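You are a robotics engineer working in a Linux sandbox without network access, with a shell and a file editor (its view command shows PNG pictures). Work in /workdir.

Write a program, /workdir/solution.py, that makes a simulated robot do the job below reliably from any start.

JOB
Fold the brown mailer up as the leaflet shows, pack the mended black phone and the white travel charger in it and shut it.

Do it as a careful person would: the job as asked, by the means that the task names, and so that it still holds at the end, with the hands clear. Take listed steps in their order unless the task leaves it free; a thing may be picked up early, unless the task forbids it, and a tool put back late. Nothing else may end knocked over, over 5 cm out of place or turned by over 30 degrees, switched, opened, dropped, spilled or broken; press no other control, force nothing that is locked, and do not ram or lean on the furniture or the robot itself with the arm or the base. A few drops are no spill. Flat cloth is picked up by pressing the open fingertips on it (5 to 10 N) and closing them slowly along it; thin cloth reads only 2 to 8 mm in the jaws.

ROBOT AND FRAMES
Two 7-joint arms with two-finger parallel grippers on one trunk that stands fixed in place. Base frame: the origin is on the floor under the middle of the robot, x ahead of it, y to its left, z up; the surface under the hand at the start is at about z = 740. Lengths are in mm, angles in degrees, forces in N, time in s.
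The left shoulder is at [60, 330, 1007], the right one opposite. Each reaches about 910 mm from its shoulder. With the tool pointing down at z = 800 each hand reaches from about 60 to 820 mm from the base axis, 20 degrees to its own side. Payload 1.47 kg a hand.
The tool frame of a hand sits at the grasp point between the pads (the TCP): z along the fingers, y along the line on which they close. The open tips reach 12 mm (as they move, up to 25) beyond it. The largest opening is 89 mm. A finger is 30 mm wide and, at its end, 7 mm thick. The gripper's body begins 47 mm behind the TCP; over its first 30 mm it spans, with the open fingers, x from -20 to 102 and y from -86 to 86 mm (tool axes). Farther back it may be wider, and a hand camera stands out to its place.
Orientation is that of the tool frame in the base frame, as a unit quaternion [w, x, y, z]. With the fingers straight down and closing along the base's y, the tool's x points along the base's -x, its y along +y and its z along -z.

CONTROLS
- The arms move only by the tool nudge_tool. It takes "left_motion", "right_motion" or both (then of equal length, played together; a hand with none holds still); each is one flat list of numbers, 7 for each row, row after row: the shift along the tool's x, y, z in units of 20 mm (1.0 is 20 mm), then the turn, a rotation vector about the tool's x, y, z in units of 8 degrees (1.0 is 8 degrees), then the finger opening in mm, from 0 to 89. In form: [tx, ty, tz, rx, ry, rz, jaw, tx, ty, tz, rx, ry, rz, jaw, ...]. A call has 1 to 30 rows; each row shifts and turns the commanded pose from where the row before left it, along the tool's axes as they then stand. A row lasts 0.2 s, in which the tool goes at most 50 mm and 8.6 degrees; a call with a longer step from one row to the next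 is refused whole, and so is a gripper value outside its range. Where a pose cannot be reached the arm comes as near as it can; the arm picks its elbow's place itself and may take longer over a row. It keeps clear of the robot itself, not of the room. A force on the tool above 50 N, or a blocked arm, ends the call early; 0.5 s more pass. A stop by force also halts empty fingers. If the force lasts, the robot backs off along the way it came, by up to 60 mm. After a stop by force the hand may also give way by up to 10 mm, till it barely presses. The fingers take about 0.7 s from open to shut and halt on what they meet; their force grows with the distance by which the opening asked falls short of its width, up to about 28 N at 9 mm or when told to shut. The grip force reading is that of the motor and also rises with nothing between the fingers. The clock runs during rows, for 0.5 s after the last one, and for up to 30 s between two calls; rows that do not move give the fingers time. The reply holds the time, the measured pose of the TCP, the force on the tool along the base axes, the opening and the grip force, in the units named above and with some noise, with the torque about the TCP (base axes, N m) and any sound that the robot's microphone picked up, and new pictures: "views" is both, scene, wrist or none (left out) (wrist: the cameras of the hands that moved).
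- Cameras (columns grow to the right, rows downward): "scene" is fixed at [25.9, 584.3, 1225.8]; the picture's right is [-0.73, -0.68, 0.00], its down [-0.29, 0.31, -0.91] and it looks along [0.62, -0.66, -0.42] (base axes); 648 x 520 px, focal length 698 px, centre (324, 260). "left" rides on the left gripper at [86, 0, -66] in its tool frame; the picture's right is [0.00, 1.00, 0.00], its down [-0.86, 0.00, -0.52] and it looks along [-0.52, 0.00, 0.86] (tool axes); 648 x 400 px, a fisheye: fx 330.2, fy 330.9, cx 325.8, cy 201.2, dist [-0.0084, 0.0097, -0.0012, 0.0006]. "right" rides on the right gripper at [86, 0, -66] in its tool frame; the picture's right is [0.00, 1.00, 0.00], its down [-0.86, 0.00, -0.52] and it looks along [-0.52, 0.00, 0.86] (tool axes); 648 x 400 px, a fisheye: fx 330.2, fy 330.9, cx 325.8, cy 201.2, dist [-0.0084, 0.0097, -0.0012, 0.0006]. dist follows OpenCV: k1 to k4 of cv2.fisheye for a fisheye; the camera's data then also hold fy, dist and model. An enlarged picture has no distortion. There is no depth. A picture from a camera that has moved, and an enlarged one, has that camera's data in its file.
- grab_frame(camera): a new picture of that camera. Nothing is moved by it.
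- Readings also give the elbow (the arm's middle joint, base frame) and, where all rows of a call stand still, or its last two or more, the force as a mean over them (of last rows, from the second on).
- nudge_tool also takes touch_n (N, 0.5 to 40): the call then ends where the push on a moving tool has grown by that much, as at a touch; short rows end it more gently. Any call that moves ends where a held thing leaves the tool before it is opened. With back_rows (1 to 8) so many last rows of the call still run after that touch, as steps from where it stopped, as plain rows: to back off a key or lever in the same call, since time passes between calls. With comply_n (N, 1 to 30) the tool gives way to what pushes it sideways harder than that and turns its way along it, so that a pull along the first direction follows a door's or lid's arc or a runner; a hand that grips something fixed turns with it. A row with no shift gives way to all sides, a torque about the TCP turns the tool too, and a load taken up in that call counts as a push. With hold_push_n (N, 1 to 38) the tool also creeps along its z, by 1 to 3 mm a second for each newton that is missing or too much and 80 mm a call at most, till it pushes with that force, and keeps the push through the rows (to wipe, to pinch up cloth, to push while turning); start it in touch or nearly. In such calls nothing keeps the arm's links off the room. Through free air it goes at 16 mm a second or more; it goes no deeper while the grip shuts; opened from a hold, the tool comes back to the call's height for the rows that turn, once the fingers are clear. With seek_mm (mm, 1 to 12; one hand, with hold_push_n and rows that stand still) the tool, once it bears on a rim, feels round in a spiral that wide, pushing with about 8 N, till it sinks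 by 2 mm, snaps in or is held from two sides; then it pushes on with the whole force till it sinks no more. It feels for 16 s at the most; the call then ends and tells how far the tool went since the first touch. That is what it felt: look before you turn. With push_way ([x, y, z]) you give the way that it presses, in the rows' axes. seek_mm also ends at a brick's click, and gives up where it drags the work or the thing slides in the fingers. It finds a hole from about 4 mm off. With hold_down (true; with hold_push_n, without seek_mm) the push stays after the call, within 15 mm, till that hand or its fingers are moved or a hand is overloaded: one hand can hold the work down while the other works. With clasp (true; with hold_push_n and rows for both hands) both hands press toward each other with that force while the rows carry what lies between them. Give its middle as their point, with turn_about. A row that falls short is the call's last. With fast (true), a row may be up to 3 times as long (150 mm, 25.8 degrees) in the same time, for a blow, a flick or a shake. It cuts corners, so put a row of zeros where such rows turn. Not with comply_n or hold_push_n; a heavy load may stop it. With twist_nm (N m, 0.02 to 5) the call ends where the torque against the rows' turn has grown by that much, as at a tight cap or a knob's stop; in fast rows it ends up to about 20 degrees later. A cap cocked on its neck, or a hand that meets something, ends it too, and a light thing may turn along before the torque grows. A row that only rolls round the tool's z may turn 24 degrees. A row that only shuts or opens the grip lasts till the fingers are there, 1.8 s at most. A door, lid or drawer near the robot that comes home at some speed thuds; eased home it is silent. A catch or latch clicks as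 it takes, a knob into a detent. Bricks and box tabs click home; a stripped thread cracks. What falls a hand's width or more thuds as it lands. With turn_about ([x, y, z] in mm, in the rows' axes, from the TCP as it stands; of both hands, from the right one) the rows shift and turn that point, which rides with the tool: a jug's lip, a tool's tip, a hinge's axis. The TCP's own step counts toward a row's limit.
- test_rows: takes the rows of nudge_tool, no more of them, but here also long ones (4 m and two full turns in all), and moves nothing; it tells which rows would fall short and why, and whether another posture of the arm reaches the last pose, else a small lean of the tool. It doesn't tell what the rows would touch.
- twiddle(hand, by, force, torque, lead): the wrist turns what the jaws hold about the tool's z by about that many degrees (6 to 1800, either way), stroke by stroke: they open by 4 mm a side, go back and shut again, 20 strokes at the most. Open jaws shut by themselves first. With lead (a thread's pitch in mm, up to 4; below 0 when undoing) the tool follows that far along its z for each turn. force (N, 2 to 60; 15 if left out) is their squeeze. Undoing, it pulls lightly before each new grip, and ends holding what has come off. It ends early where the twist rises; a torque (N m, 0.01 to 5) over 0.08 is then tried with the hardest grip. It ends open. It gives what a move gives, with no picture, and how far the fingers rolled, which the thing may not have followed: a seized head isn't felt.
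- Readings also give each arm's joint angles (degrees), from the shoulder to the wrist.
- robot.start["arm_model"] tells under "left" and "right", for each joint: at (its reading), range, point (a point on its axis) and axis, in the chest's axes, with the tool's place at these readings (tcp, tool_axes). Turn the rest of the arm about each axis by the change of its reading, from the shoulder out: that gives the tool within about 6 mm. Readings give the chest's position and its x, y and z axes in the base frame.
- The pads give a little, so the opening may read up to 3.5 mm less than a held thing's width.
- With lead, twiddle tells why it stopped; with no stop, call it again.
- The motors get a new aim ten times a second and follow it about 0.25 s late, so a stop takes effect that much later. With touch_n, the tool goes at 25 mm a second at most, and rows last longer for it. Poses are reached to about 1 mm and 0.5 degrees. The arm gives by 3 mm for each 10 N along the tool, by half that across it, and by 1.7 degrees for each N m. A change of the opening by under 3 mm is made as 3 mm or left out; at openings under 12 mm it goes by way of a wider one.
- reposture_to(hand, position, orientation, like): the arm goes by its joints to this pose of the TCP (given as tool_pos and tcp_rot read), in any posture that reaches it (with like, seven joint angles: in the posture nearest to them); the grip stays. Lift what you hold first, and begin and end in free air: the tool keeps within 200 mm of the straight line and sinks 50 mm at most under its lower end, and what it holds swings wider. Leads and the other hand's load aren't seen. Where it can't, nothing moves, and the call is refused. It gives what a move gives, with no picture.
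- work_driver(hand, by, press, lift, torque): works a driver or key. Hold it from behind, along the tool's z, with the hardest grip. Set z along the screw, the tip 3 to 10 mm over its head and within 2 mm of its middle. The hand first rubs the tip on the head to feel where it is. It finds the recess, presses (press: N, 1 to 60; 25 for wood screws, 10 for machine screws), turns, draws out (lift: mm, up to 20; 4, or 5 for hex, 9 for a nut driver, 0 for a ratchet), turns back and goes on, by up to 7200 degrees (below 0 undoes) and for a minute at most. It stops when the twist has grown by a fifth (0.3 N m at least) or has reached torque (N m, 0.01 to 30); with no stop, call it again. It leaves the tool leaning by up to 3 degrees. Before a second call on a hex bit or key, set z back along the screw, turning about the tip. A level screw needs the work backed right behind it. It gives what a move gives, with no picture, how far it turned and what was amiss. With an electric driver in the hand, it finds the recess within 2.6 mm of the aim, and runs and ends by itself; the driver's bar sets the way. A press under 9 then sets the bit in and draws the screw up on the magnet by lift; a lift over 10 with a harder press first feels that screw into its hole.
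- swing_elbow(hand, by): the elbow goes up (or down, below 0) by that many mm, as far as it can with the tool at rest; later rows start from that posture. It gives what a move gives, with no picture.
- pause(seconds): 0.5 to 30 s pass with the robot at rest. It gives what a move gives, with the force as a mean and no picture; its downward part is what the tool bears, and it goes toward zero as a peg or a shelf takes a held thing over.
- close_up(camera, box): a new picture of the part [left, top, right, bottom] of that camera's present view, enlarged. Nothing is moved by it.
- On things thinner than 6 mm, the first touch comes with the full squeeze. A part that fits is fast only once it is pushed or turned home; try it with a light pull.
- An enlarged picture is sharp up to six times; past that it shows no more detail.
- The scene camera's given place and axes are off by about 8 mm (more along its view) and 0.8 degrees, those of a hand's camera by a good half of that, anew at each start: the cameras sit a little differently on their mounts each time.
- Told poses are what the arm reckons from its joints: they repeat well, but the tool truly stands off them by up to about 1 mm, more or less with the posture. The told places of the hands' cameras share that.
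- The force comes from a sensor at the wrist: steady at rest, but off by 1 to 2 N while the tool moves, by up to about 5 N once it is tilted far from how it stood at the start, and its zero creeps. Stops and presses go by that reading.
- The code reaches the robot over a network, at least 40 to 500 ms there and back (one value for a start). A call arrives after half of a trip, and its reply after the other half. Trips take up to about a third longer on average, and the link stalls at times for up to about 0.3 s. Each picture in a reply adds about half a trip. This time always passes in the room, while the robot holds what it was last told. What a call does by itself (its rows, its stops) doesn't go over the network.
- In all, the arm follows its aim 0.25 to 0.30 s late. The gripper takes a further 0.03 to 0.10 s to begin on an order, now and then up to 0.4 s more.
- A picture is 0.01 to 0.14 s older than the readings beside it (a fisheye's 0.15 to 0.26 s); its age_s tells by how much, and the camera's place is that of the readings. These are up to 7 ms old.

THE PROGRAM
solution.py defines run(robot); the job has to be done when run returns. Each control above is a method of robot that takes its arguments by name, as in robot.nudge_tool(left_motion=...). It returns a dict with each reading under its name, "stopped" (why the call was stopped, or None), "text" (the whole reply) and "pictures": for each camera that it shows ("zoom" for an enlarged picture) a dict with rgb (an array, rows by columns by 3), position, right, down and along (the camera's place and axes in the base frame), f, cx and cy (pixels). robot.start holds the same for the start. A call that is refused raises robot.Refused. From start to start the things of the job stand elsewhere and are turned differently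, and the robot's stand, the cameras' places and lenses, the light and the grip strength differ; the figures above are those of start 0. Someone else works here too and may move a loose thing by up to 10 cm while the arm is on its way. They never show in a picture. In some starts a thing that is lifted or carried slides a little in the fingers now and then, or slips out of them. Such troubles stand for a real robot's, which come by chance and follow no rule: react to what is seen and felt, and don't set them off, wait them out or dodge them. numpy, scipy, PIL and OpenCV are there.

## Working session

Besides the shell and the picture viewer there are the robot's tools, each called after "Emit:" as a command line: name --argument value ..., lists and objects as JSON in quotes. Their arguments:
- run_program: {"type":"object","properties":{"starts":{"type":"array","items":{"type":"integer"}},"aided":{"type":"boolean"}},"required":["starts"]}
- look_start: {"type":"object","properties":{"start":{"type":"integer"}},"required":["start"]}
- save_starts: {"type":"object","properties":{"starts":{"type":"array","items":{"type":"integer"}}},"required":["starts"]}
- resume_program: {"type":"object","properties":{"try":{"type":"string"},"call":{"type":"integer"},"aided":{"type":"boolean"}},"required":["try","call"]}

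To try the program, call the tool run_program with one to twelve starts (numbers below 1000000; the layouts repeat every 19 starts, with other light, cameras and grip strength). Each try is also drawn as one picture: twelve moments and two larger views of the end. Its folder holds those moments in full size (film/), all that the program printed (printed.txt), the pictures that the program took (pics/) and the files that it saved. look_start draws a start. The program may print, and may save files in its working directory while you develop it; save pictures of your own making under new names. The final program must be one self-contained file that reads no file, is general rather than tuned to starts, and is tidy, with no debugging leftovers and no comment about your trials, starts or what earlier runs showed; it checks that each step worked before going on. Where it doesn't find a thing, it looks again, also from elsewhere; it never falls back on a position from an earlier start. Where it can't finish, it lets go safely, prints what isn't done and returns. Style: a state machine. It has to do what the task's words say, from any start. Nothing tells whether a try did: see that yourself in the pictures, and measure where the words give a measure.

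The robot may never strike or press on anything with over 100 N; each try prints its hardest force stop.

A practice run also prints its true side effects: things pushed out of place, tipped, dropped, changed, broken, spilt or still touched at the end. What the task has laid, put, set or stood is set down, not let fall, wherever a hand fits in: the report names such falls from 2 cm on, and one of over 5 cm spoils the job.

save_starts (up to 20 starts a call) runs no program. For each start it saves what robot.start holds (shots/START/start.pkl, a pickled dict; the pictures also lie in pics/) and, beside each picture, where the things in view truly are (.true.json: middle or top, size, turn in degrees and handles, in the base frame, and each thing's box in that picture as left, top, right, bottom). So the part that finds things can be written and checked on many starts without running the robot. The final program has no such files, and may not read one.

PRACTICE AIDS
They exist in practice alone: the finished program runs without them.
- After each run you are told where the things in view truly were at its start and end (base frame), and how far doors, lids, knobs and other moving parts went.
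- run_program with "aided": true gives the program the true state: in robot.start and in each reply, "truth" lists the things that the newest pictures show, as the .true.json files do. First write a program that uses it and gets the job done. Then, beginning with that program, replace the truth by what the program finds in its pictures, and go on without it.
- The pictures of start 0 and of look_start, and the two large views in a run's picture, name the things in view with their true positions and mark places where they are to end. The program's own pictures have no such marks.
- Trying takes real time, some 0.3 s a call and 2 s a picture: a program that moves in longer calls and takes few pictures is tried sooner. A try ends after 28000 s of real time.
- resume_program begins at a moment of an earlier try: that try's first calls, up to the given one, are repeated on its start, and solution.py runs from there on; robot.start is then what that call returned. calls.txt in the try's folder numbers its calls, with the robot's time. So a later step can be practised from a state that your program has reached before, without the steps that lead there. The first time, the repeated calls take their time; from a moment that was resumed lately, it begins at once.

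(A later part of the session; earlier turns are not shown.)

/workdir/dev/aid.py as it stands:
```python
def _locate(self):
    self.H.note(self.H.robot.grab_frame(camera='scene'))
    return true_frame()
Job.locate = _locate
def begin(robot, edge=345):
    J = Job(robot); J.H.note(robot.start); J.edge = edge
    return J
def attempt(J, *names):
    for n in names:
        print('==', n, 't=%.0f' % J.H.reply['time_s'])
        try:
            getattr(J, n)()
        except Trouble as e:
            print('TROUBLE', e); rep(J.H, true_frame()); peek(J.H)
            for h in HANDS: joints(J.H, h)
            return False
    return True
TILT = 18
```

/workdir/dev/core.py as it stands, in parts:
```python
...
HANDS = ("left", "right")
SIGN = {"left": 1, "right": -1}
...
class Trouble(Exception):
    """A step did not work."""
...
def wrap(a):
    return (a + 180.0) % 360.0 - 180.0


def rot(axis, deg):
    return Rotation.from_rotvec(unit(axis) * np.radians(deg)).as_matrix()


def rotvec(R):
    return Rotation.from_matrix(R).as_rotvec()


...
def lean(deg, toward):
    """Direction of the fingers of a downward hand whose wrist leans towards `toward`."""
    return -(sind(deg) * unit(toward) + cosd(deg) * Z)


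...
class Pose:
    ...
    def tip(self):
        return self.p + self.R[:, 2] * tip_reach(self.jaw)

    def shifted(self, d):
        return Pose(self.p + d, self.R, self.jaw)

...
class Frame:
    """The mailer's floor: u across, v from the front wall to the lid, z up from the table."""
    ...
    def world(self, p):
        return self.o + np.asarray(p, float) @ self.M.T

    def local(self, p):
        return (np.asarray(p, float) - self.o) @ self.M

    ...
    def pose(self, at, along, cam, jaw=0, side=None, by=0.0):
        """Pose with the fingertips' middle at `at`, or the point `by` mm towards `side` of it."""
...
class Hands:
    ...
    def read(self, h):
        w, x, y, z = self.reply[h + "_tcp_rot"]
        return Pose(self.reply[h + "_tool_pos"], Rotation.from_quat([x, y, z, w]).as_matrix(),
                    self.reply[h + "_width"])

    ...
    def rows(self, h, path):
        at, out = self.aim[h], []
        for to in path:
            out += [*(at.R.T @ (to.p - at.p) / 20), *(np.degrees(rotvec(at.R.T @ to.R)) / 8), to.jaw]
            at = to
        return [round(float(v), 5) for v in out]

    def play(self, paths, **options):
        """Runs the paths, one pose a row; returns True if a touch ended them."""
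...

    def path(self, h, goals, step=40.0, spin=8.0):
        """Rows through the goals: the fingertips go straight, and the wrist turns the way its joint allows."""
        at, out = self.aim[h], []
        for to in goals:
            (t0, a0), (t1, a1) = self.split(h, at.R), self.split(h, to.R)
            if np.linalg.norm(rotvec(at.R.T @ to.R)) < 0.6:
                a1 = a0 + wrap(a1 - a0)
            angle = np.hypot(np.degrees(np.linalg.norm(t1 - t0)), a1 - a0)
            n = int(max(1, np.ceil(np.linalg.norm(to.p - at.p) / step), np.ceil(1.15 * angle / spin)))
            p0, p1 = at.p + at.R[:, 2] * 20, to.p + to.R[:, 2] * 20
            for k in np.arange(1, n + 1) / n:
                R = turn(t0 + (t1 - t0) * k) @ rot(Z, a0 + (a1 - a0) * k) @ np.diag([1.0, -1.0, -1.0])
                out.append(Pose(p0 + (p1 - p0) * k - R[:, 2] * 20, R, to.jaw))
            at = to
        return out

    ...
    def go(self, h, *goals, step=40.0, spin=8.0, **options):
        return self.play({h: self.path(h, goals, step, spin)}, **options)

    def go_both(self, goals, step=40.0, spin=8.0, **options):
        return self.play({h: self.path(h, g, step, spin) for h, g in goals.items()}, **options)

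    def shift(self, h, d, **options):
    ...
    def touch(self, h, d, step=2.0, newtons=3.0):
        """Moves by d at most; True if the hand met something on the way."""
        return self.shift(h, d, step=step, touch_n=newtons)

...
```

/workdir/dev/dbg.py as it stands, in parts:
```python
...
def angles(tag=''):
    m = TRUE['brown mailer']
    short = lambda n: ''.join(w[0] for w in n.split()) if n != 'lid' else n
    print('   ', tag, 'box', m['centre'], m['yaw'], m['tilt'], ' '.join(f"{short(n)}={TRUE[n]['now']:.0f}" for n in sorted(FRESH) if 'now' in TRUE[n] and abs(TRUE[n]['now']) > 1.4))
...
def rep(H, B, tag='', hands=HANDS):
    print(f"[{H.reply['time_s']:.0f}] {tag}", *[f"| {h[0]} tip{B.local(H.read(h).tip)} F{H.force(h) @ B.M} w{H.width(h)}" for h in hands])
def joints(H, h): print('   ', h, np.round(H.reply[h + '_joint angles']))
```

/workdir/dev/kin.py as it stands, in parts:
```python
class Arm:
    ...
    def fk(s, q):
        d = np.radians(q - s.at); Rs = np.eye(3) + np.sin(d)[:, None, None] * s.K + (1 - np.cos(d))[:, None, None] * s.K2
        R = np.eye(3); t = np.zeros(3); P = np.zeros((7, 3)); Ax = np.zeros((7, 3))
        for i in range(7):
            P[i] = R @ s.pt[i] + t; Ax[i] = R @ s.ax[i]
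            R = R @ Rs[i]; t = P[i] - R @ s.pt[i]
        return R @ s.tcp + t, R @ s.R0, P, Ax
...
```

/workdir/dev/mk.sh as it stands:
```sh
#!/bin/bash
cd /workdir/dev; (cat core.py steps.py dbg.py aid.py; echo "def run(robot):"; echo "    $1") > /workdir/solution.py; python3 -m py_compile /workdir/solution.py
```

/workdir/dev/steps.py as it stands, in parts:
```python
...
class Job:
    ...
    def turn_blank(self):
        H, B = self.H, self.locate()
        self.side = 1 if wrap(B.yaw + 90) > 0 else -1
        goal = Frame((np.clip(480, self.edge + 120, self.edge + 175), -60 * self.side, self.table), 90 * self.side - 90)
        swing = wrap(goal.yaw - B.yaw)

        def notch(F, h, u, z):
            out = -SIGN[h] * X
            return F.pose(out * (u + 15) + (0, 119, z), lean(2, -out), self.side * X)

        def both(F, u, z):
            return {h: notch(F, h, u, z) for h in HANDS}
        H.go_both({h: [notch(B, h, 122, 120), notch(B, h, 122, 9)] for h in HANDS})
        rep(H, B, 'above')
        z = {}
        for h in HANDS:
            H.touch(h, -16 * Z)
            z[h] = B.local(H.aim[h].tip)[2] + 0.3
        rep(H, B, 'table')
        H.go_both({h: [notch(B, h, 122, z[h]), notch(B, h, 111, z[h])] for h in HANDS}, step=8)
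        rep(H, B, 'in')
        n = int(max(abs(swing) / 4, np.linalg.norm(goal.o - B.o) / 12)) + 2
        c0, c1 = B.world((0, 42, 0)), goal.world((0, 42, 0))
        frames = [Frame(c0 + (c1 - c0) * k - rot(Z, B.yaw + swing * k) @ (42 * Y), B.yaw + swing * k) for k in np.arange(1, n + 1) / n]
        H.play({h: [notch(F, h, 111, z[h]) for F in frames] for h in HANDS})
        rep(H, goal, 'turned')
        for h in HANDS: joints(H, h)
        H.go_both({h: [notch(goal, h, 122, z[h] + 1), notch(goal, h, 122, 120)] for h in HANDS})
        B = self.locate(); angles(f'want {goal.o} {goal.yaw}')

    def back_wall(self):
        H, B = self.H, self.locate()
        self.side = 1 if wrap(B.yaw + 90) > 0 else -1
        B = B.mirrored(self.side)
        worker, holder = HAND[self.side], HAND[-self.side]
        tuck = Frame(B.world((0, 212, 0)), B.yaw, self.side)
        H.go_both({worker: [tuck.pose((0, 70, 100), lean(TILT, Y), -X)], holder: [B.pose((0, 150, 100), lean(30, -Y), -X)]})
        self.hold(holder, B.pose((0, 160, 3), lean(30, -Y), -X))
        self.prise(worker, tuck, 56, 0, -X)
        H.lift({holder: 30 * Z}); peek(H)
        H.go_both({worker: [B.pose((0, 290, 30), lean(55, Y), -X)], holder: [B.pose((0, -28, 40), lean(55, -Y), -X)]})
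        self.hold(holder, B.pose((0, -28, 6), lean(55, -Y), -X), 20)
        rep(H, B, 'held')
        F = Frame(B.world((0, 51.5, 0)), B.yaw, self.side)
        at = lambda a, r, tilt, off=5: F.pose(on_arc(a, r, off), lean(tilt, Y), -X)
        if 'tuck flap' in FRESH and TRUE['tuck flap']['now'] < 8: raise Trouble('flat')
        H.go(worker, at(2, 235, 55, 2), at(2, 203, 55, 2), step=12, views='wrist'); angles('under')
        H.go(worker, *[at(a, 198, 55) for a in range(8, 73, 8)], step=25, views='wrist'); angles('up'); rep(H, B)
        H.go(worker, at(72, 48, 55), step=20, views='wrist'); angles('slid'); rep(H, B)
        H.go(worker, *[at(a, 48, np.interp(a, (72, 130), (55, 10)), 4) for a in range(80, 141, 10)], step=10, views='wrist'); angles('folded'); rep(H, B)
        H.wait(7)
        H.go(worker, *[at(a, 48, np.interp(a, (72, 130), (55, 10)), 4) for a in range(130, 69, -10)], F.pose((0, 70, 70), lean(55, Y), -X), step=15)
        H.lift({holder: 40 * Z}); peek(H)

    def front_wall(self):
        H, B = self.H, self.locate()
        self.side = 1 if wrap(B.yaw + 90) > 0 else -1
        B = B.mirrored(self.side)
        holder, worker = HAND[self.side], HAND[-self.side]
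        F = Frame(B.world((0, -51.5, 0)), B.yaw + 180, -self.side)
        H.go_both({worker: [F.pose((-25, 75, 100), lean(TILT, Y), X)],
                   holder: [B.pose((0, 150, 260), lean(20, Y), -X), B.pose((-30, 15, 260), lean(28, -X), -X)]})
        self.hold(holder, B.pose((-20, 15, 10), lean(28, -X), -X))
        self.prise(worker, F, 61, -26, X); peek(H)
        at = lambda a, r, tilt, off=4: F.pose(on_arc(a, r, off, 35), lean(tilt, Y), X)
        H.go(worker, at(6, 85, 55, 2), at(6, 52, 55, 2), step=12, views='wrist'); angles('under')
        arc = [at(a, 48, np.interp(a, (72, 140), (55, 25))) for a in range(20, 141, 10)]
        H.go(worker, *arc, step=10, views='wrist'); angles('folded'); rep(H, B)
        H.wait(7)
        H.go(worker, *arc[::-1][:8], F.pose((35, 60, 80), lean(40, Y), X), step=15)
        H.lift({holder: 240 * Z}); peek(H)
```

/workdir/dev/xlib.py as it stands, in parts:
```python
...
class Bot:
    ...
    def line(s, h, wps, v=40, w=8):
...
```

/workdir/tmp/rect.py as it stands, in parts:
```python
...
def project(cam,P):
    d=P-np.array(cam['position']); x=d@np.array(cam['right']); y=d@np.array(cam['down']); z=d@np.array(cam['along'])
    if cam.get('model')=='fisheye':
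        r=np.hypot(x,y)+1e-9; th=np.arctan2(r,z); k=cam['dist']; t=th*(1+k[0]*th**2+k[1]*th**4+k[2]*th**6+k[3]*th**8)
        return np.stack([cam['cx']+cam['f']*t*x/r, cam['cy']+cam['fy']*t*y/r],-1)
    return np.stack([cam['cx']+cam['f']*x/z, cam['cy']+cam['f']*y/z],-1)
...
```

Emit:
run_program --starts '[11]' --aided true

```text
start 11: the program ran to its end; ended at 29 s after 12 calls; force stops 1, the hardest at 55 N; side effects: none; picture: runs/017_start11/film.png
truly, at the start (base frame, mm): brown mailer middle [493.0, -6.0, 741.0], turned -90.0 degrees; mended black phone middle [528.0, -349.0, 748.0], turned -25.0 degrees; brown mailer inside top [497.0, -6.0, 743.0], turned -90.0 degrees; white travel charger middle [544.0, 284.0, 751.0], turned 104.0 degrees; brown mailer right back ear middle [573.0, -113.0, 741.0], turned to 0.0 degrees (shut 90.0, open 0.0); brown mailer right inner wall middle [492.0, -191.0, 741.0], turned to -0.0 degrees (shut 90.0, open 0.0); brown mailer right lid wing middle [655.0, -106.0, 741.0], turned to 0.0 degrees (shut 90.0, open 0.0); brown mailer right wall top middle [492.0, -158.0, 741.0], turned to -0.0 degrees (shut 90.0, open 0.0); brown mailer right outer wall middle [492.0, -125.0, 741.0], turned to -0.0 degrees (shut 90.0, open 0.0); brown mailer left front ear middle [413.0, 102.0, 741.0], turned to -0.0 degrees (shut 90.0, open 0.0); brown mailer lid middle [655.0, -6.0, 741.0], turned to -0.0 degrees (shut 90.0, open 0.0); brown mailer back wall middle [575.0, -6.0, 741.0], turned to -0.0 degrees (shut 90.0, open 0.0); brown mailer left outer wall middle [494.0, 114.0, 741.0], turned to -0.0 degrees (shut 90.0, open 0.0); brown mailer front wall middle [411.0, -5.0, 741.0], turned to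 0.0 degrees (shut 90.0, open 0.0); brown mailer right front ear middle [412.0, -113.0, 741.0], turned to -0.0 degrees (shut 90.0, open 0.0); brown mailer left wall top middle [494.0, 147.0, 741.0], turned to -0.0 degrees (shut 90.0, open 0.0)
truly, at the end (base frame, mm): brown mailer middle [470.0, 39.0, 742.0], turned -155.0 degrees; mended black phone middle [528.0, -349.0, 748.0], turned -25.0 degrees; brown mailer inside top [472.0, 36.0, 743.0], turned -155.0 degrees; white travel charger middle [544.0, 284.0, 751.0], turned 104.0 degrees; brown mailer lid middle [540.0, -107.0, 742.0], turned to 0.0 degrees (shut 90.0, open 0.0); brown mailer right lid wing middle [450.0, -150.0, 742.0], turned to 0.1 degrees (shut 90.0, open 0.0); brown mailer tuck flap middle [573.0, -177.0, 742.0], turned to 0.1 degrees (shut 90.0, open 0.0); brown mailer back wall middle [506.0, -35.0, 742.0], turned to -0.0 degrees (shut 90.0, open 0.0); brown mailer left lid wing middle [630.0, -65.0, 742.0], turned to 0.2 degrees (shut 90.0, open 0.0); brown mailer right back ear middle [408.0, -79.0, 742.0], turned to 0.1 degrees (shut 90.0, open 0.0); brown mailer left back ear middle [602.0, 13.0, 742.0], turned to 0.2 degrees (shut 90.0, open 0.0); brown mailer left outer wall middle [578.0, 90.0, 742.0], turned to 0.1 degrees (shut 90.0, open 0.0); brown mailer right outer wall middle [363.0, -12.0, 742.0], turned to -0.0 degrees (shut 90.0, open 0.0); brown mailer left wall top middle [609.0, 105.0, 742.0], turned to 0.0 degrees (shut 90.0, open 0.0); brown mailer right wall top middle [332.0, -26.0, 742.0], turned to 0.5 degrees (shut 90.0, open 0.0); brown mailer left inner wall middle [638.0, 119.0, 742.0], turned to 0.0 degrees (shut 90.0, open 0.0)
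truly, parts that move: brown mailer right back ear turns from 90 (shut) to 0 (open) degrees: 0 at the start, 0 to 0.1 on the way, 0.1 at the end; brown mailer right inner wall turns from 90 (shut) to 0 (open) degrees: -0 at the start, -0 to -0 on the way, -0 at the end; brown mailer right lid wing turns from 90 (shut) to 0 (open) degrees: 0 at the start, 0 to 0.1 on the way, 0.1 at the end; brown mailer right wall top turns from 90 (shut) to 0 (open) degrees: -0 at the start, -0 to 0.5 on the way, 0.5 at the end; brown mailer right outer wall turns from 90 (shut) to 0 (open) degrees: -0 at the start, -0 to -0 on the way, -0 at the end; brown mailer left front ear turns from 90 (shut) to 0 (open) degrees: -0 at the start, -0 to -0 on the way, -0 at the end; brown mailer lid turns from 90 (shut) to 0 (open) degrees: -0 at the start, -0 to -0 on the way, 0 at the end; brown mailer back wall turns from 90 (shut) to 0 (open) degrees: -0 at the start, -0 to -0 on the way, -0 at the end
== turn_blank t=0
[10] above | l tip[-137.4  119.6    9.2] F[0.1 0.1 0.4] w0.0 | r tip[137.6 118.7   9.1] F[ 0.  -0.2  0.1] w0.0
[14] table | l tip[-137.4  119.6    0.5] F[-0.2  0.2  0.3] w0.0 | r tip[137.2 118.8   0.4] F[ 0.1 -0.1  0.7] w0.0
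[15] in | l tip[-125.8  118.1    0.3] F[ 0.  -0.3  0.6] w0.0 | r tip[126.3 119.    0.3] F[ 0.1 -0.3  0.4] w0.0
[21] turned | l tip[-126.7  119.5    2.8] F[-1.1 -2.2  6.6] w0.0 | r tip[125.5 121.2   2.9] F[-2.2  1.5  5.5] w0.0
    left [34. 52.  3. 73. -4. 54. 38.]
    right [ 17.  11.  24. 143.  -7.  28.  47.]
    want [480.  60. 740.] -180 box [470.0, 39.0, 742.0] -155.0 0 
== back_wall t=23
   >> stops so far: 1, the hardest at 55 N | stopped in row 23 (right hand): the force on the tool passed its limit at 55 N (the readings are from after the stop) (hand on the other arm); the commanded pose is now the measured one
TROUBLE stopped in row 23 (right hand): the force on the tool passed its limit at 55 N (the readings are from after the stop) (hand on the other arm); the commanded pose is now the measured one
[29]  | l tip[-19.4 157.9 109.9] F[-0.6  0.1 -0.3] w0.0 | r tip[ 44.8 181.9 104.1] F[ 0.2 -2.3 -0.1] w0.0
     box [470.0, 39.0, 742.0] -155.0 0 
    left [  9.  31.  34. 106. -20.  27. -83.]
    right [   6.   10.   13.  123.    8.   47. -129.]
```

```bash
cd /workdir/dev; python3 - <<'EOF'
s=open('core.py').read()
s=s.replace('''    def path(self, h, goals, step=40.0, spin=8.0):''','''    def path(self, h, goals, step=40.0, spin=8.0, start=None):''')
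s=s.replace("at, out = self.aim[h], []\n        for to in goals:\n            (t0","at, out = start or self.aim[h], []\n        for to in goals:\n            (t0")
s=s.replace('''        return self.play({h: self.path(h, g, step, spin) for h, g in goals.items()}, **options)
''','''        """Both hands go through their goals, leg by leg in step."""
        paths = {h: [] for h in goals}
        for leg in zip(*goals.values()):
            parts = {h: self.path(h, [to], step, spin, paths[h][-1] if paths[h] else None) for h, to in zip(goals, leg)}
            n = max(len(p) for p in parts.values())
            for h, p in parts.items():
                paths[h] += p + [p[-1]] * (n - len(p))
        return self.play(paths, **options)

    def travel(self, goals, height, middle):
        """Takes hands over `height` to their goals; each turns its wrist on its own side of y = middle."""
        legs = {}
        for h, to in goals.items():
            at = self.aim[h]
            up = at.shifted(Z * max(0, height - at.tip[2]))
            over = to.shifted(Z * max(0, height - to.tip[2]))
            aside = up.shifted(Y * SIGN[h] * max(0, 190 - SIGN[h] * (up.p[1] - middle)))
            turned = over.shifted(Y * SIGN[h] * max(0, 190 - SIGN[h] * (over.p[1] - middle)))
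            if np.linalg.norm(rotvec(at.R.T @ to.R)) < 0.9:
                aside, turned = up, over
            legs[h] = [up, aside, turned, over, to]
        self.go_both(legs, step=46)
''')
s=s.replace("            n = int(max(1, np.ceil(np.linalg.norm(to.p - at.p) / step)","            n = int(max(1, np.ceil(np.linalg.norm(to.p - at.p) / step)")
s=s.replace("            n = max(len(p) for p in parts.values())\n","            n = max(len(p) for p in parts.values())\n")
open('core.py','w').write(s)
s=open('steps.py').read()
a=s.index("        def notch("); b=s.index("    def back_wall")
s=s[:a]+'''        def fork(F, h, u, z):
            return F.pose((-SIGN[h] * (u + 15), 162.3, z), -Z, self.side * X, 74)

        H.travel({h: fork(B, h, 120, 9) for h in HANDS}, self.table + 120, B.world((0, 160, 0))[1])
        z = {}
        for h in HANDS:
            H.touch(h, -16 * Z)
            z[h] = B.local(H.aim[h].tip)[2] + 0.5
        rep(H, B, 'table')
        H.go_both({h: [fork(B, h, 120, z[h]), fork(B, h, 105, z[h])] for h in HANDS}, step=8)
        rep(H, B, 'in')
        n = int(max(abs(swing) / 4, np.linalg.norm(goal.o - B.o) / 12)) + 2
        c0, c1 = B.world((0, 42, 0)), goal.world((0, 42, 0))
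        frames = [Frame(c0 + (c1 - c0) * k - rot(Z, B.yaw + swing * k) @ (42 * Y), B.yaw + swing * k) for k in np.arange(1, n + 1) / n]
        H.play({h: [fork(F, h, 105, z[h]) for F in frames] for h in HANDS})
        rep(H, goal, 'turned')
        for h in HANDS: joints(H, h)
        H.go_both({h: [fork(goal, h, 115, z[h] + 1), fork(goal, h, 115, 100)] for h in HANDS})
        B = self.locate(); angles(f'want {goal.o} {goal.yaw}')
        if abs(wrap(B.yaw - goal.yaw)) > 10: raise Trouble('not turned')

'''+s[b:]
s=s.replace("-60 * self.side","-90 * self.side")
s=s.replace("H.go_both({worker: [tuck.pose((0, 70, 100), lean(TILT, Y), -X)], holder: [B.pose((0, 150, 100), lean(30, -Y), -X)]})",
 "H.travel({worker: tuck.pose((0, 50, 60), lean(8, Y), -X, 44), holder: B.pose((0, 150, 60), lean(35, -Y), -X)}, self.table + 100, B.world((0, 200, 0))[1])")
s=s.replace("B.pose((0, 160, 3), lean(30, -Y), -X))","B.pose((0, 150, 3), lean(35, -Y), -X))")
s=s.replace("""        H.go_both({worker: [F.pose((-25, 75, 100), lean(TILT, Y), X)],
                   holder: [B.pose((0, 150, 260), lean(20, Y), -X), B.pose((-30, 15, 260), lean(28, -X), -X)]})
""","""        H.go_both({worker: [F.pose((-25, 120, 100), lean(8, Y), X, 44)], holder: [B.pose((0, 190, 250), lean(20, Y), -X)]})
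        H.go(holder, B.pose((-30, 15, 250), lean(28, -X), -X))
""")
open('steps.py','w').write(s)
EOF
./mk.sh "attempt(begin(robot), 'turn_blank', 'back_wall', 'front_wall')"
```

```text
(no output)
```

Emit:
run_program --starts '[11]' --aided true

```text
start 11: the program ran to its end; ended at 25 s after 10 calls; force stops 0; side effects: none; picture: runs/018_start11/film.png
truly, at the start (base frame, mm): brown mailer middle [493.0, -6.0, 741.0], turned -90.0 degrees; mended black phone middle [528.0, -349.0, 748.0], turned -25.0 degrees; brown mailer inside top [497.0, -6.0, 743.0], turned -90.0 degrees; white travel charger middle [544.0, 284.0, 751.0], turned 104.0 degrees; brown mailer right back ear middle [573.0, -113.0, 741.0], turned to 0.0 degrees (shut 90.0, open 0.0); brown mailer right inner wall middle [492.0, -191.0, 741.0], turned to -0.0 degrees (shut 90.0, open 0.0); brown mailer right lid wing middle [655.0, -106.0, 741.0], turned to 0.0 degrees (shut 90.0, open 0.0); brown mailer right wall top middle [492.0, -158.0, 741.0], turned to -0.0 degrees (shut 90.0, open 0.0); brown mailer right outer wall middle [492.0, -125.0, 741.0], turned to -0.0 degrees (shut 90.0, open 0.0); brown mailer left front ear middle [413.0, 102.0, 741.0], turned to -0.0 degrees (shut 90.0, open 0.0); brown mailer lid middle [655.0, -6.0, 741.0], turned to -0.0 degrees (shut 90.0, open 0.0); brown mailer back wall middle [575.0, -6.0, 741.0], turned to -0.0 degrees (shut 90.0, open 0.0); brown mailer left outer wall middle [494.0, 114.0, 741.0], turned to -0.0 degrees (shut 90.0, open 0.0); brown mailer front wall middle [411.0, -5.0, 741.0], turned to 0.0 degrees (shut 90.0, open 0.0); brown mailer right front ear middle [412.0, -113.0, 741.0], turned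 to -0.0 degrees (shut 90.0, open 0.0); brown mailer left wall top middle [494.0, 147.0, 741.0], turned to -0.0 degrees (shut 90.0, open 0.0)
truly, at the end (base frame, mm): brown mailer middle [451.0, 44.0, 742.0], turned -147.0 degrees; mended black phone middle [528.0, -349.0, 748.0], turned -25.0 degrees; brown mailer inside top [453.0, 41.0, 743.0], turned -147.0 degrees; white travel charger middle [544.0, 284.0, 751.0], turned 104.0 degrees; brown mailer left lid wing middle [624.0, -36.0, 742.0], turned to 0.0 degrees (shut 90.0, open 0.0); brown mailer right wall top middle [324.0, -40.0, 742.0], turned to 0.5 degrees (shut 90.0, open 0.0); brown mailer right outer wall middle [352.0, -21.0, 741.0], turned to -0.0 degrees (shut 90.0, open 0.0); brown mailer right inner wall middle [296.0, -58.0, 742.0], turned to 0.0 degrees (shut 90.0, open 0.0); brown mailer right back ear middle [406.0, -82.0, 742.0], turned to 0.2 degrees (shut 90.0, open 0.0); brown mailer lid middle [541.0, -91.0, 742.0], turned to 0.0 degrees (shut 90.0, open 0.0); brown mailer tuck flap middle [583.0, -155.0, 742.0], turned to 0.0 degrees (shut 90.0, open 0.0); brown mailer left back ear middle [585.0, 36.0, 742.0], turned to 0.1 degrees (shut 90.0, open 0.0); brown mailer back wall middle [497.0, -24.0, 742.0], turned to -0.0 degrees (shut 90.0, open 0.0); brown mailer right front ear middle [317.0, 52.0, 742.0], turned to 0.0 degrees (shut 90.0, open 0.0); brown mailer right lid wing middle [458.0, -146.0, 742.0], turned to 0.1 degrees (shut 90.0, open 0.0); brown mailer left outer wall middle [550.0, 110.0, 742.0], turned to 0.0 degrees (shut 90.0, open 0.0)
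truly, parts that move: brown mailer right back ear turns from 90 (shut) to 0 (open) degrees: 0 at the start, 0 to 0.2 on the way, 0.2 at the end; brown mailer right inner wall turns from 90 (shut) to 0 (open) degrees: -0 at the start, -0 to -0 on the way, 0 at the end; brown mailer right lid wing turns from 90 (shut) to 0 (open) degrees: 0 at the start, 0 to 0.1 on the way, 0.1 at the end; brown mailer right wall top turns from 90 (shut) to 0 (open) degrees: -0 at the start, -0 to 0.5 on the way, 0.5 at the end; brown mailer right outer wall turns from 90 (shut) to 0 (open) degrees: -0 at the start, -0 to -0 on the way, -0 at the end; brown mailer left front ear turns from 90 (shut) to 0 (open) degrees: -0 at the start, -0 to -0 on the way, -0 at the end; brown mailer lid turns from 90 (shut) to 0 (open) degrees: -0 at the start, -0 to -0 on the way, 0 at the end; brown mailer back wall turns from 90 (shut) to 0 (open) degrees: -0 at the start, -0 to -0 on the way, -0 at the end
== turn_blank t=0
[16] table | l tip[-135.5  161.9   -0. ] F[-0.1 -0.3  0.3] w74.0 | r tip[134.8 163.2  -0.1] F[-0.   0.2  0.8] w74.0
[17] in | l tip[-120.4  162.1    0.4] F[0.2 0.1 0.2] w74.0 | r tip[120.9 161.8  -0. ] F[ 0.2 -0.3  0.9] w74.0
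[23] turned | l tip[-120.   163.     2.6] F[-2.1 -0.8  5.7] w74.4 | r tip[121.  162.8   1.1] F[-0.6  0.5  2.4] w74.4
    left [37. 55.  0. 69. -0. 56. 37.]
    right [ 20.  11.  19. 145.  -8.  24.  47.]
    want [480.  90. 740.] -180 box [451.0, 44.0, 742.0] -147.0 0 
TROUBLE not turned
[25]  | l tip[-68.5 184.5  99.1] F[0.2 0.1 0.6] w74.0 | r tip[149.8  42.3 100.3] F[0.1 0.2 0. ] w74.0
     box [451.0, 44.0, 742.0] -147.0 0 
    left [36. 50.  0. 62. -0. 69. 36.]
    right [ 20.  -6.  22. 143.   4.  43.  39.]
```

View /workdir/runs/018_start11/film.png

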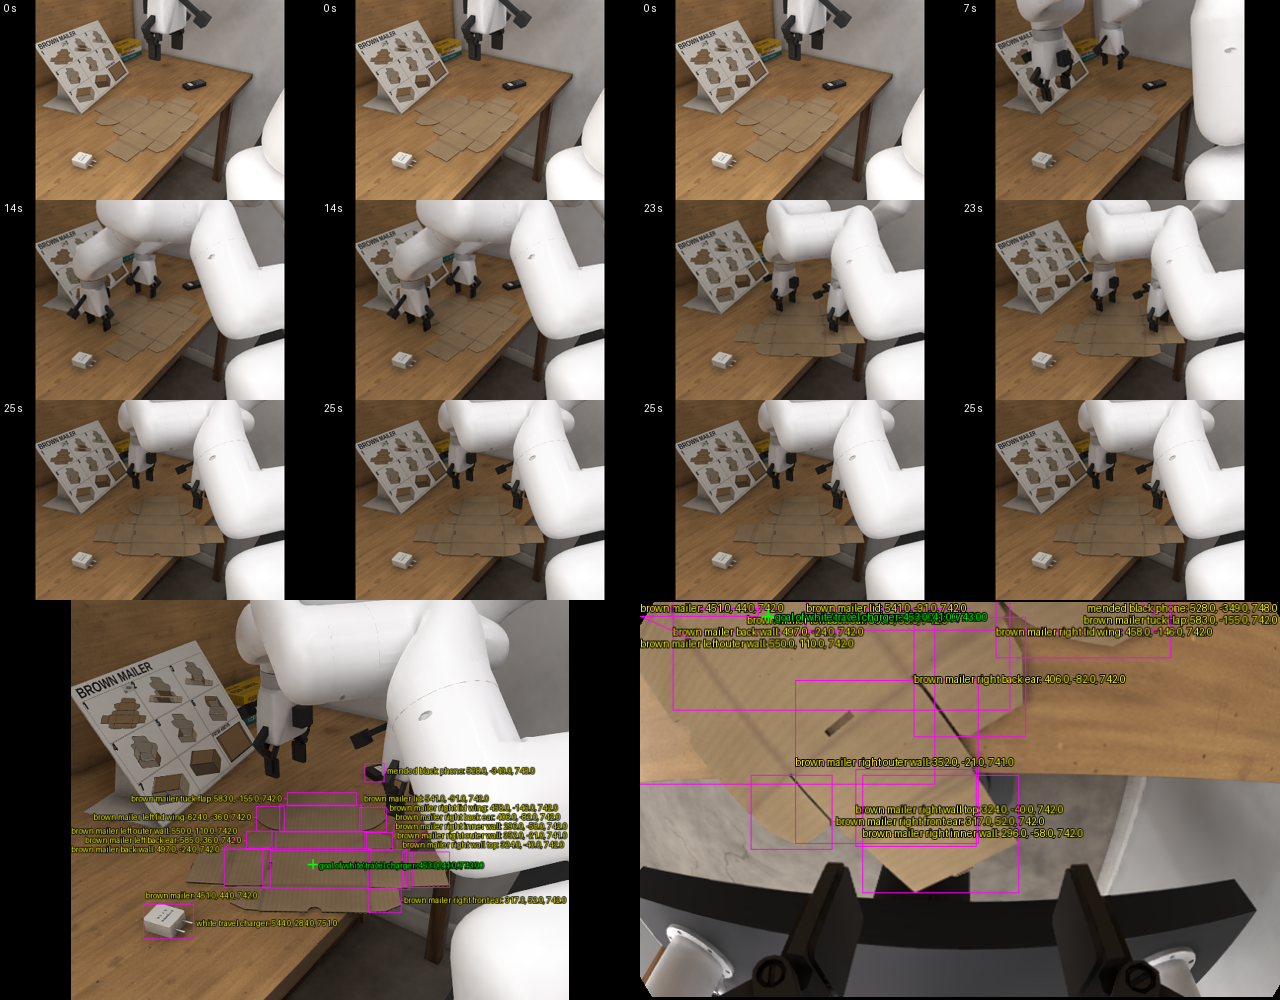

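```bash
cd /workdir/dev; python3 - <<'EOF'
s=open('steps.py').read()
s=s.replace("""        H.play({h: [fork(F, h, 105, z[h]) for F in frames] for h in HANDS})
""","""        for i in range(0, n, 4):
            H.play({h: [fork(F, h, 105, z[h] - 1) for F in frames[i:i + 4]] for h in HANDS}, views='wrist')
            F = frames[i:i + 4][-1]; rep(H, F); angles(f'{F.o} {F.yaw:.0f}')
""")
open('steps.py','w').write(s)
EOF
./mk.sh "attempt(begin(robot), 'turn_blank')"
```

```text
(no output)
```

Emit:
run_program --starts '[11]' --aided true

```text
start 11: the program ran to its end; ended at 29 s after 14 calls; force stops 0; side effects: none; picture: runs/019_start11/film.png
truly, at the start (base frame, mm): brown mailer middle [493.0, -6.0, 741.0], turned -90.0 degrees; mended black phone middle [528.0, -349.0, 748.0], turned -25.0 degrees; brown mailer inside top [497.0, -6.0, 743.0], turned -90.0 degrees; white travel charger middle [544.0, 284.0, 751.0], turned 104.0 degrees; brown mailer right back ear middle [573.0, -113.0, 741.0], turned to 0.0 degrees (shut 90.0, open 0.0); brown mailer right inner wall middle [492.0, -191.0, 741.0], turned to -0.0 degrees (shut 90.0, open 0.0); brown mailer right lid wing middle [655.0, -106.0, 741.0], turned to 0.0 degrees (shut 90.0, open 0.0); brown mailer right wall top middle [492.0, -158.0, 741.0], turned to -0.0 degrees (shut 90.0, open 0.0); brown mailer right outer wall middle [492.0, -125.0, 741.0], turned to -0.0 degrees (shut 90.0, open 0.0); brown mailer left front ear middle [413.0, 102.0, 741.0], turned to -0.0 degrees (shut 90.0, open 0.0); brown mailer lid middle [655.0, -6.0, 741.0], turned to -0.0 degrees (shut 90.0, open 0.0); brown mailer back wall middle [575.0, -6.0, 741.0], turned to -0.0 degrees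 (shut 90.0, open 0.0); brown mailer left outer wall middle [494.0, 114.0, 741.0], turned to -0.0 degrees (shut 90.0, open 0.0); brown mailer front wall middle [411.0, -5.0, 741.0], turned to 0.0 degrees (shut 90.0, open 0.0); brown mailer right front ear middle [412.0, -113.0, 741.0], turned to -0.0 degrees (shut 90.0, open 0.0); brown mailer left wall top middle [494.0, 147.0, 741.0], turned to -0.0 degrees (shut 90.0, open 0.0)
truly, at the end (base frame, mm): brown mailer middle [470.0, 91.0, 742.0], turned -178.0 degrees; mended black phone middle [528.0, -349.0, 748.0], turned -25.0 degrees; brown mailer inside top [470.0, 87.0, 743.0], turned -178.0 degrees; white travel charger middle [544.0, 284.0, 751.0], turned 104.0 degrees; brown mailer right lid wing middle [378.0, -76.0, 742.0], turned to -0.0 degrees (shut 90.0, open 0.0); brown mailer left lid wing middle [576.0, -67.0, 741.0], turned to 0.0 degrees (shut 90.0, open 0.0); brown mailer right back ear middle [366.0, 6.0, 742.0], turned to 0.0 degrees (shut 90.0, open 0.0); brown mailer left back ear middle [581.0, 15.0, 742.0], turned to 0.1 degrees (shut 90.0, open 0.0); brown mailer lid middle [477.0, -72.0, 741.0], turned to 0.0 degrees (shut 90.0, open 0.0); brown mailer back wall middle [473.0, 9.0, 742.0], turned to -0.0 degrees (shut 90.0, open 0.0); brown mailer tuck flap middle [480.0, -148.0, 742.0], turned to 0.1 degrees (shut 90.0, open 0.0); brown mailer right outer wall middle [351.0, 86.0, 741.0], turned to -0.0 degrees (shut 90.0, open 0.0); brown mailer right wall top middle [317.0, 84.0, 741.0], turned to 0.0 degrees (shut 90.0, open 0.0); brown mailer right inner wall middle [284.0, 83.0, 741.0], turned to -0.0 degrees (shut 90.0, open 0.0); brown mailer left outer wall middle [589.0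, 96.0, 742.0], turned to 0.0 degrees (shut 90.0, open 0.0); brown mailer left wall top middle [623.0, 97.0, 742.0], turned to 0.0 degrees (shut 90.0, open 0.0)
truly, parts that move: brown mailer right back ear turns from 90 (shut) to 0 (open) degrees: 0 at the start, 0 to 0 on the way, 0 at the end; brown mailer right inner wall turns from 90 (shut) to 0 (open) degrees: -0 at the start, -0 to -0 on the way, -0 at the end; brown mailer right lid wing turns from 90 (shut) to 0 (open) degrees: 0 at the start, 0 to 0 on the way, -0 at the end; brown mailer right wall top turns from 90 (shut) to 0 (open) degrees: -0 at the start, -0 to -0 on the way, 0 at the end; brown mailer right outer wall turns from 90 (shut) to 0 (open) degrees: -0 at the start, -0 to -0 on the way, -0 at the end; brown mailer left front ear turns from 90 (shut) to 0 (open) degrees: -0 at the start, -0 to -0 on the way, -0 at the end; brown mailer lid turns from 90 (shut) to 0 (open) degrees: -0 at the start, -0 to -0 on the way, 0 at the end; brown mailer back wall turns from 90 (shut) to 0 (open) degrees: -0 at the start, -0 to -0 on the way, -0 at the end
== turn_blank t=0
[16] table | l tip[-135.5  161.9   -0. ] F[-0.1 -0.3  0.3] w74.0 | r tip[134.8 163.2  -0.1] F[-0.   0.2  0.8] w74.0
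[17] in | l tip[-120.4  162.1    0.4] F[0.2 0.1 0.2] w74.0 | r tip[120.9 161.8  -0. ] F[ 0.2 -0.3  0.9] w74.0
[19]  | l tip[-119.5  161.8   -0.2] F[-0.4 -0.1  1.3] w74.0 | r tip[121.4 161.9  -0. ] F[-0.8  0.8  1.9] w74.0
    [485.5  14.2 740. ] -105 box [484.0, 8.0, 741.0] -103.0 0 
[20]  | l tip[-119.8  162.1    0.2] F[ 0.1 -0.1  0.5] w74.0 | r tip[121.1 162.4  -0. ] F[-0.5  1.2  2.5] w74.0
    [480.5  33.2 740. ] -120 box [476.0, 26.0, 741.0] -118.0 0 
[22]  | l tip[-119.8  162.5   -0.1] F[-0.2 -0.1  0.3] w74.0 | r tip[120.8 162.3  -0.2] F[-0.7  0.8  3.1] w74.0
    [478.   50.9 740. ] -135 box [471.0, 45.0, 741.0] -133.0 0 
[24]  | l tip[-119.5  162.6   -0.2] F[ 0.1 -1.9  3. ] w74.0 | r tip[120.7 162.8  -0. ] F[-1.3  1.2  3.6] w74.4
    [477.5  66.5 740. ] -150 box [468.0, 62.0, 742.0] -147.0 0 
[25]  | l tip[-120.   162.3   -0. ] F[-1.1 -0.   2.1] w74.0 | r tip[120.9 162.7  -0. ] F[-1.5  0.8  3.4] w74.4
    [478.4  79.6 740. ] -165 box [468.0, 78.0, 741.0] -162.0 0 
[27]  | l tip[-119.4  162.8   -0. ] F[-0.9  0.   2.6] w74.0 | r tip[120.9 162.7  -0.3] F[-1.3  1.5  3.2] w74.4
    [480.  90. 740.] -180 box [470.0, 91.0, 742.0] -177.0 0 
[27] turned | l tip[-119.4  162.8   -0. ] F[-0.9  0.   2.6] w74.0 | r tip[120.9 162.7  -0.3] F[-1.3  1.5  3.2] w74.4
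    left [37. 55.  0. 69. -0. 56. 37.]
    right [ 21.  12.  18. 144.  -9.  25.  48.]
    want [480.  90. 740.] -180 box [470.0, 91.0, 742.0] -178.0 0
```

```bash
cd /workdir/dev; cat ../runs/019_start11/calls.txt | cut -c1-100 | tail -4; ./mk.sh "attempt(begin(robot), 'back_wall', 'front_wall')"
```

```text
11 25.1 s nudge_tool
12 26.7 s nudge_tool
13 29.1 s nudge_tool
14 29.3 s grab_frame
```

Emit:
resume_program --try "019_start11" --call 14 --aided true

```text
start 11: the program ran to its end; ended at 61 s after 17 calls; force stops 0; side effects: none; picture: runs/020_start11/film.png
truly, at the start (base frame, mm): brown mailer middle [493.0, -6.0, 741.0], turned -90.0 degrees; mended black phone middle [528.0, -349.0, 748.0], turned -25.0 degrees; brown mailer inside top [497.0, -6.0, 743.0], turned -90.0 degrees; white travel charger middle [544.0, 284.0, 751.0], turned 104.0 degrees; brown mailer right back ear middle [573.0, -113.0, 741.0], turned to 0.0 degrees (shut 90.0, open 0.0); brown mailer right inner wall middle [492.0, -191.0, 741.0], turned to -0.0 degrees (shut 90.0, open 0.0); brown mailer right lid wing middle [655.0, -106.0, 741.0], turned to 0.0 degrees (shut 90.0, open 0.0); brown mailer right wall top middle [492.0, -158.0, 741.0], turned to -0.0 degrees (shut 90.0, open 0.0); brown mailer right outer wall middle [492.0, -125.0, 741.0], turned to -0.0 degrees (shut 90.0, open 0.0); brown mailer left front ear middle [413.0, 102.0, 741.0], turned to -0.0 degrees (shut 90.0, open 0.0); brown mailer lid middle [655.0, -6.0, 741.0], turned to -0.0 degrees (shut 90.0, open 0.0); brown mailer back wall middle [575.0, -6.0, 741.0], turned to -0.0 degrees (shut 90.0, open 0.0); brown mailer left outer wall middle [494.0, 114.0, 741.0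], turned to -0.0 degrees (shut 90.0, open 0.0); brown mailer front wall middle [411.0, -5.0, 741.0], turned to 0.0 degrees (shut 90.0, open 0.0); brown mailer right front ear middle [412.0, -113.0, 741.0], turned to -0.0 degrees (shut 90.0, open 0.0); brown mailer left wall top middle [494.0, 147.0, 741.0], turned to -0.0 degrees (shut 90.0, open 0.0)
truly, at the end (base frame, mm): brown mailer middle [471.0, 90.0, 742.0], turned -178.0 degrees; mended black phone middle [528.0, -349.0, 748.0], turned -25.0 degrees; brown mailer inside top [471.0, 86.0, 743.0], turned -178.0 degrees; white travel charger middle [544.0, 284.0, 751.0], turned 104.0 degrees; brown mailer tuck flap middle [481.0, -149.0, 742.0], turned to 0.0 degrees (shut 90.0, open 0.0); brown mailer back wall middle [474.0, 8.0, 742.0], turned to -0.0 degrees (shut 90.0, open 0.0); brown mailer front wall middle [467.0, 171.0, 742.0], turned to 0.0 degrees (shut 90.0, open 0.0); brown mailer lid middle [478.0, -72.0, 742.0], turned to 0.0 degrees (shut 90.0, open 0.0); brown mailer right outer wall middle [352.0, 85.0, 742.0], turned to 0.0 degrees (shut 90.0, open 0.0); brown mailer left outer wall middle [590.0, 95.0, 742.0], turned to 0.0 degrees (shut 90.0, open 0.0); brown mailer right back ear middle [367.0, 5.0, 742.0], turned to 0.1 degrees (shut 90.0, open 0.0); brown mailer left back ear middle [582.0, 14.0, 742.0], turned to 0.1 degrees (shut 90.0, open 0.0); brown mailer right front ear middle [360.0, 166.0, 742.0], turned to 0.0 degrees (shut 90.0, open 0.0); brown mailer left front ear middle [575.0, 175.0, 742.0], turned to 0.0 degrees (shut 90.0, open 0.0); brown mailer left lid wing middle [577.0, -68.0, 742.0], turned to 0.1 degrees (shut 90.0, open 0.0); brown mailer right lid wing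 middle [379.0, -77.0, 742.0], turned to 0.1 degrees (shut 90.0, open 0.0)
truly, parts that move: brown mailer right back ear turns from 90 (shut) to 0 (open) degrees: 0 at the start, 0 to 0.1 on the way, 0.1 at the end; brown mailer right inner wall turns from 90 (shut) to 0 (open) degrees: -0 at the start, -0 to -0 on the way, -0 at the end; brown mailer right lid wing turns from 90 (shut) to 0 (open) degrees: 0 at the start, 0 to 0.1 on the way, 0.1 at the end; brown mailer right wall top turns from 90 (shut) to 0 (open) degrees: -0 at the start, -0 to -0 on the way, 0 at the end; brown mailer right outer wall turns from 90 (shut) to 0 (open) degrees: -0 at the start, -0 to -0 on the way, 0 at the end; brown mailer left front ear turns from 90 (shut) to 0 (open) degrees: -0 at the start, -0 to -0 on the way, 0 at the end; brown mailer lid turns from 90 (shut) to 0 (open) degrees: -0 at the start, -0 to -0 on the way, 0 at the end; brown mailer back wall turns from 90 (shut) to 0 (open) degrees: -0 at the start, -0 to -0 on the way, -0 at the end
== back_wall t=29
[48] table | r tip[-0.2 43.1  4.1] F[-0.4  0.1  0. ] w44.0
[52] edge | r tip[ 0.5 33.3  5.7] F[ 0.8 -0.2  2.6] w44.0
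[53] pushed | r tip[ 0.6 28.8  6.2] F[-0.   2.6  4.9] w44.4
[56] lifted | r tip[  0.3 -15.8  30.6] F[-1.   5.9  0.4] w43.3
     box [471.0, 90.0, 742.0] -178.0 0 
     box [471.0, 90.0, 742.0] -178.0 0 
   >> the right forearm leant on something, up to 81 N | hardest press of base, trunk or arm so far: 70 N | stops so far: 1 | stopped in row 5 (right hand): the arm was blocked (forearm on something outside); the commanded pose is now the measured one
TROUBLE stopped in row 5 (right hand): the arm was blocked (forearm on something outside); the commanded pose is now the measured one
[60]  | l tip[ 0.8 30.4 34.8] F[ 1.1 -0.1  0.2] w0.0 | r tip[ -0.9 256.1  31.3] F[ 1.1 -0.   0.2] w0.0
     box [471.0, 90.0, 742.0] -178.0 0 
    left [ -57.   61.   67.  139.  -29.   12. -156.]
    right [ 112.  -54. -107.  135.  -40.   34. -150.]
```

```bash
cd /workdir/dev; cat > t4.py <<'EOF'
exec(open('/workdir/dev/xlib.py').read()); exec(open('/workdir/dev/kin.py').read())
import pickle
s=pickle.load(open('/workdir/shots/11/start.pkl','rb'))
np.set_printoptions(precision=0,suppress=True)
for h,q in (('right',[112,-54,-107,135,-40,34,-150]),('left',[-57,61,67,139,-29,12,-156]),('right',[20,-6,22,143,4,43,39])):
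    a=Arm(s['arm_model'][h]); p,R,P,Ax=a.fk(np.array(q,float)); print(h,p,*P[2:])
EOF
python3 t4.py; ls ../runs/020_start11/film
```

```text
right [ 484. -182.  791.] [ 149. -550. 1179.] [ 199. -539. 1167.] [ 424. -340.  986.] [ 424. -340.  986.] [ 487. -256.  921.]
left [470.  75. 792.] [ 200.  545. 1149.] [ 246.  527. 1131.] [394. 278. 934.] [394. 278. 934.] [467. 187. 892.]
right [347. -70. 857.] [  31. -340. 1298.] [  70. -305. 1303.] [ 290. -118. 1104.] [ 290. -118. 1104.] [ 348.  -70. 1006.]
00_0s.png
01_7s.png
02_14s.png
03_27s.png
04_29s.png
05_29s.png
06_37s.png
07_43s.png
08_48s.png
09_58s.png
10_61s.png
11_61s.png
```

View /workdir/runs/020_start11/film.png

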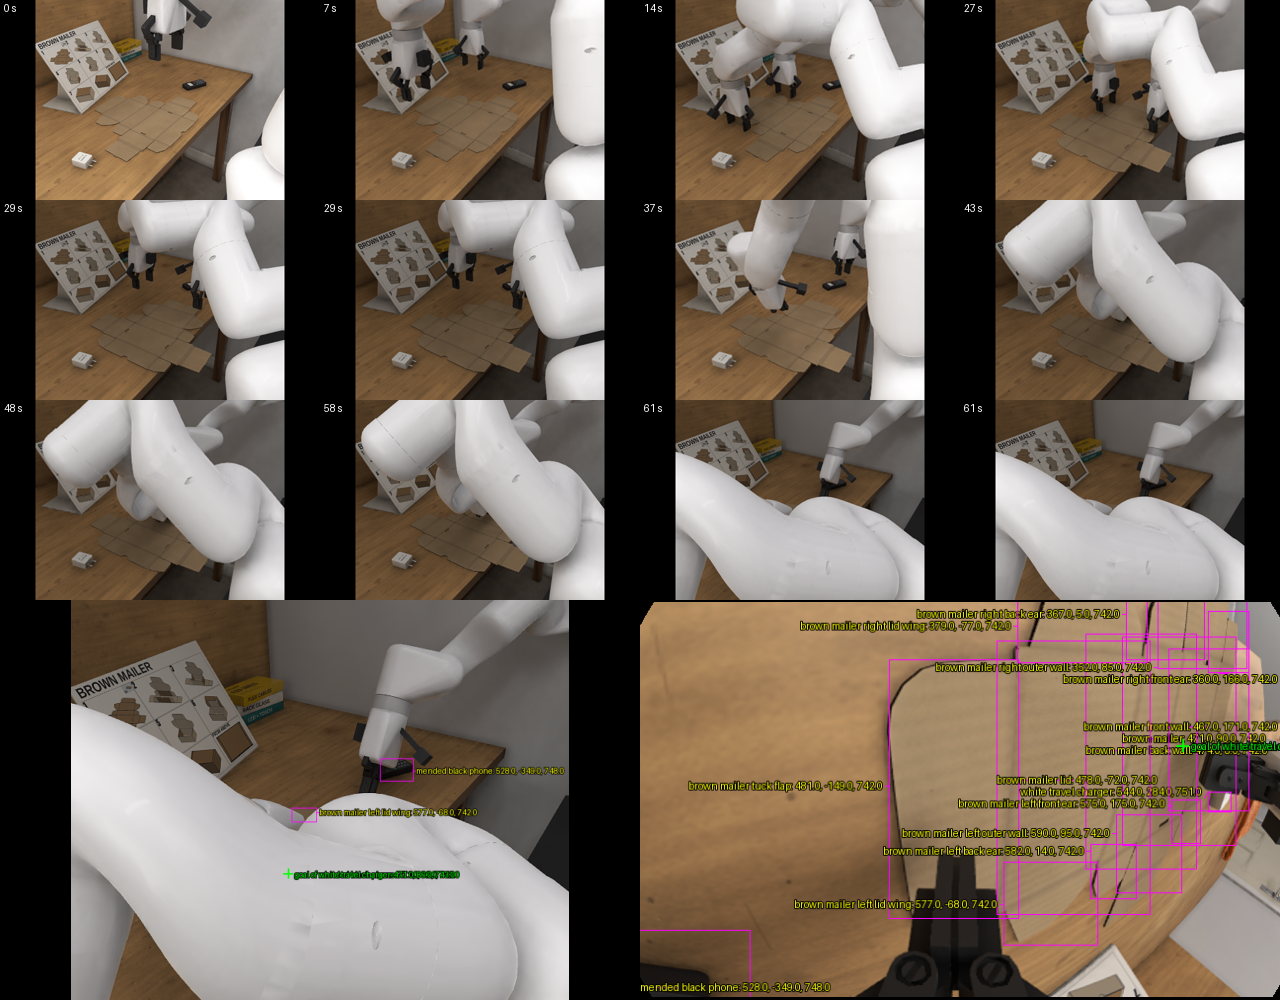

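```bash
cd /workdir; cat > tmp/wall.py <<'EOF'
import json,cv2,numpy as np,pickle
from rect import project
out=[]
for s in (11,12,17,0,3,2):
    cam=json.load(open(f'shots/{s}/pics/000_scene.json')); im=cv2.imread(f'shots/{s}/pics/000_scene.png')
    for y,c in ((-500,(0,255,0)),(-600,(0,255,255)),(-700,(0,0,255))):
        P=np.array([[200,y,740],[1000,y,740.]]); uv=project(cam,P).astype(int); cv2.line(im,tuple(uv[0]),tuple(uv[1]),c,1)
    cv2.putText(im,str(s),(10,30),0,1,(255,255,255),2); out.append(im[:400])
cv2.imwrite('tmp/wall.png',np.vstack([np.hstack(out[:3]),np.hstack(out[3:])]))
for s in range(19):
    d=pickle.load(open(f'shots/{s}/start.pkl','rb')); print(s,d['right_elbow'],d['left_elbow'],d['pictures']['scene']['position'])
EOF
cd tmp && sed -i 's#shots/#../shots/#g; s#tmp/wall.png#wall.png#' wall.py && python3 wall.py
```

```text
0 [65.1, -477.0, 1266.1] [92.0, 309.9, 1302.0] [  25.9  584.3 1225.8]
1 [90.1, -286.0, 1300.1] [69.9, 318.9, 1304.0] [  38.4  510.  1243.5]
2 [76.9, -459.9, 1273.9] [62.0, 343.1, 1304.0] [ 325.   716.9 1260.7]
3 [36.9, -370.1, 1301.1] [90.0, 408.9, 1293.1] [  38.2  645.9 1126.3]
4 [208.1, -465.8, 1226.0] [60.0, 345.1, 1304.0] [ 645.7  844.9 1193. ]
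5 [106.2, -319.1, 1300.9] [50.0, 305.0, 1303.1] [ -14.3  883.7 1093.8]
6 [77.0, -346.2, 1303.9] [29.0, 372.1, 1300.0] [ 177.8  774.  1040.7]
7 [44.8, -504.2, 1248.0] [71.8, 319.1, 1304.0] [ 214.5 1066.8 1330.7]
8 [52.9, -494.9, 1253.8] [47.9, 357.0, 1303.0] [ 352.8  872.6 1059.2]
9 [49.9, -236.1, 1289.0] [59.9, 325.0, 1305.1] [ 107.6  630.4 1175.6]
10 [192.2, -496.2, 1216.0] [38.0, 366.1, 1301.9] [-199.7 1361.4 1181.4]
11 [212.0, -375.0, 1259.0] [35.1, 363.8, 1302.0] [  40.6  600.2 1259.6]
12 [107.9, -298.1, 1299.0] [58.0, 240.1, 1291.0] [ 583.5  926.  1269.7]
13 [74.0, -337.9, 1304.1] [34.1, 404.9, 1294.0] [  46.6  664.5 1194.8]
14 [95.1, -389.9, 1295.9] [22.0, 377.2, 1299.0] [-118.8 1335.6 1496.2]
15 [133.0, -303.9, 1295.0] [89.9, 461.0, 1271.9] [ 133.1 1117.9 1264. ]
16 [197.0, -486.0, 1221.1] [80.9, 317.1, 1304.0] [ 271.9  706.7 1196.7]
17 [84.9, -315.1, 1302.9] [24.9, 326.0, 1303.0] [ 228.7 1030.9 1302.1]
18 [125.9, -452.0, 1269.9] [74.0, 338.0, 1303.8] [ 308.2  797.1 1155. ]
```

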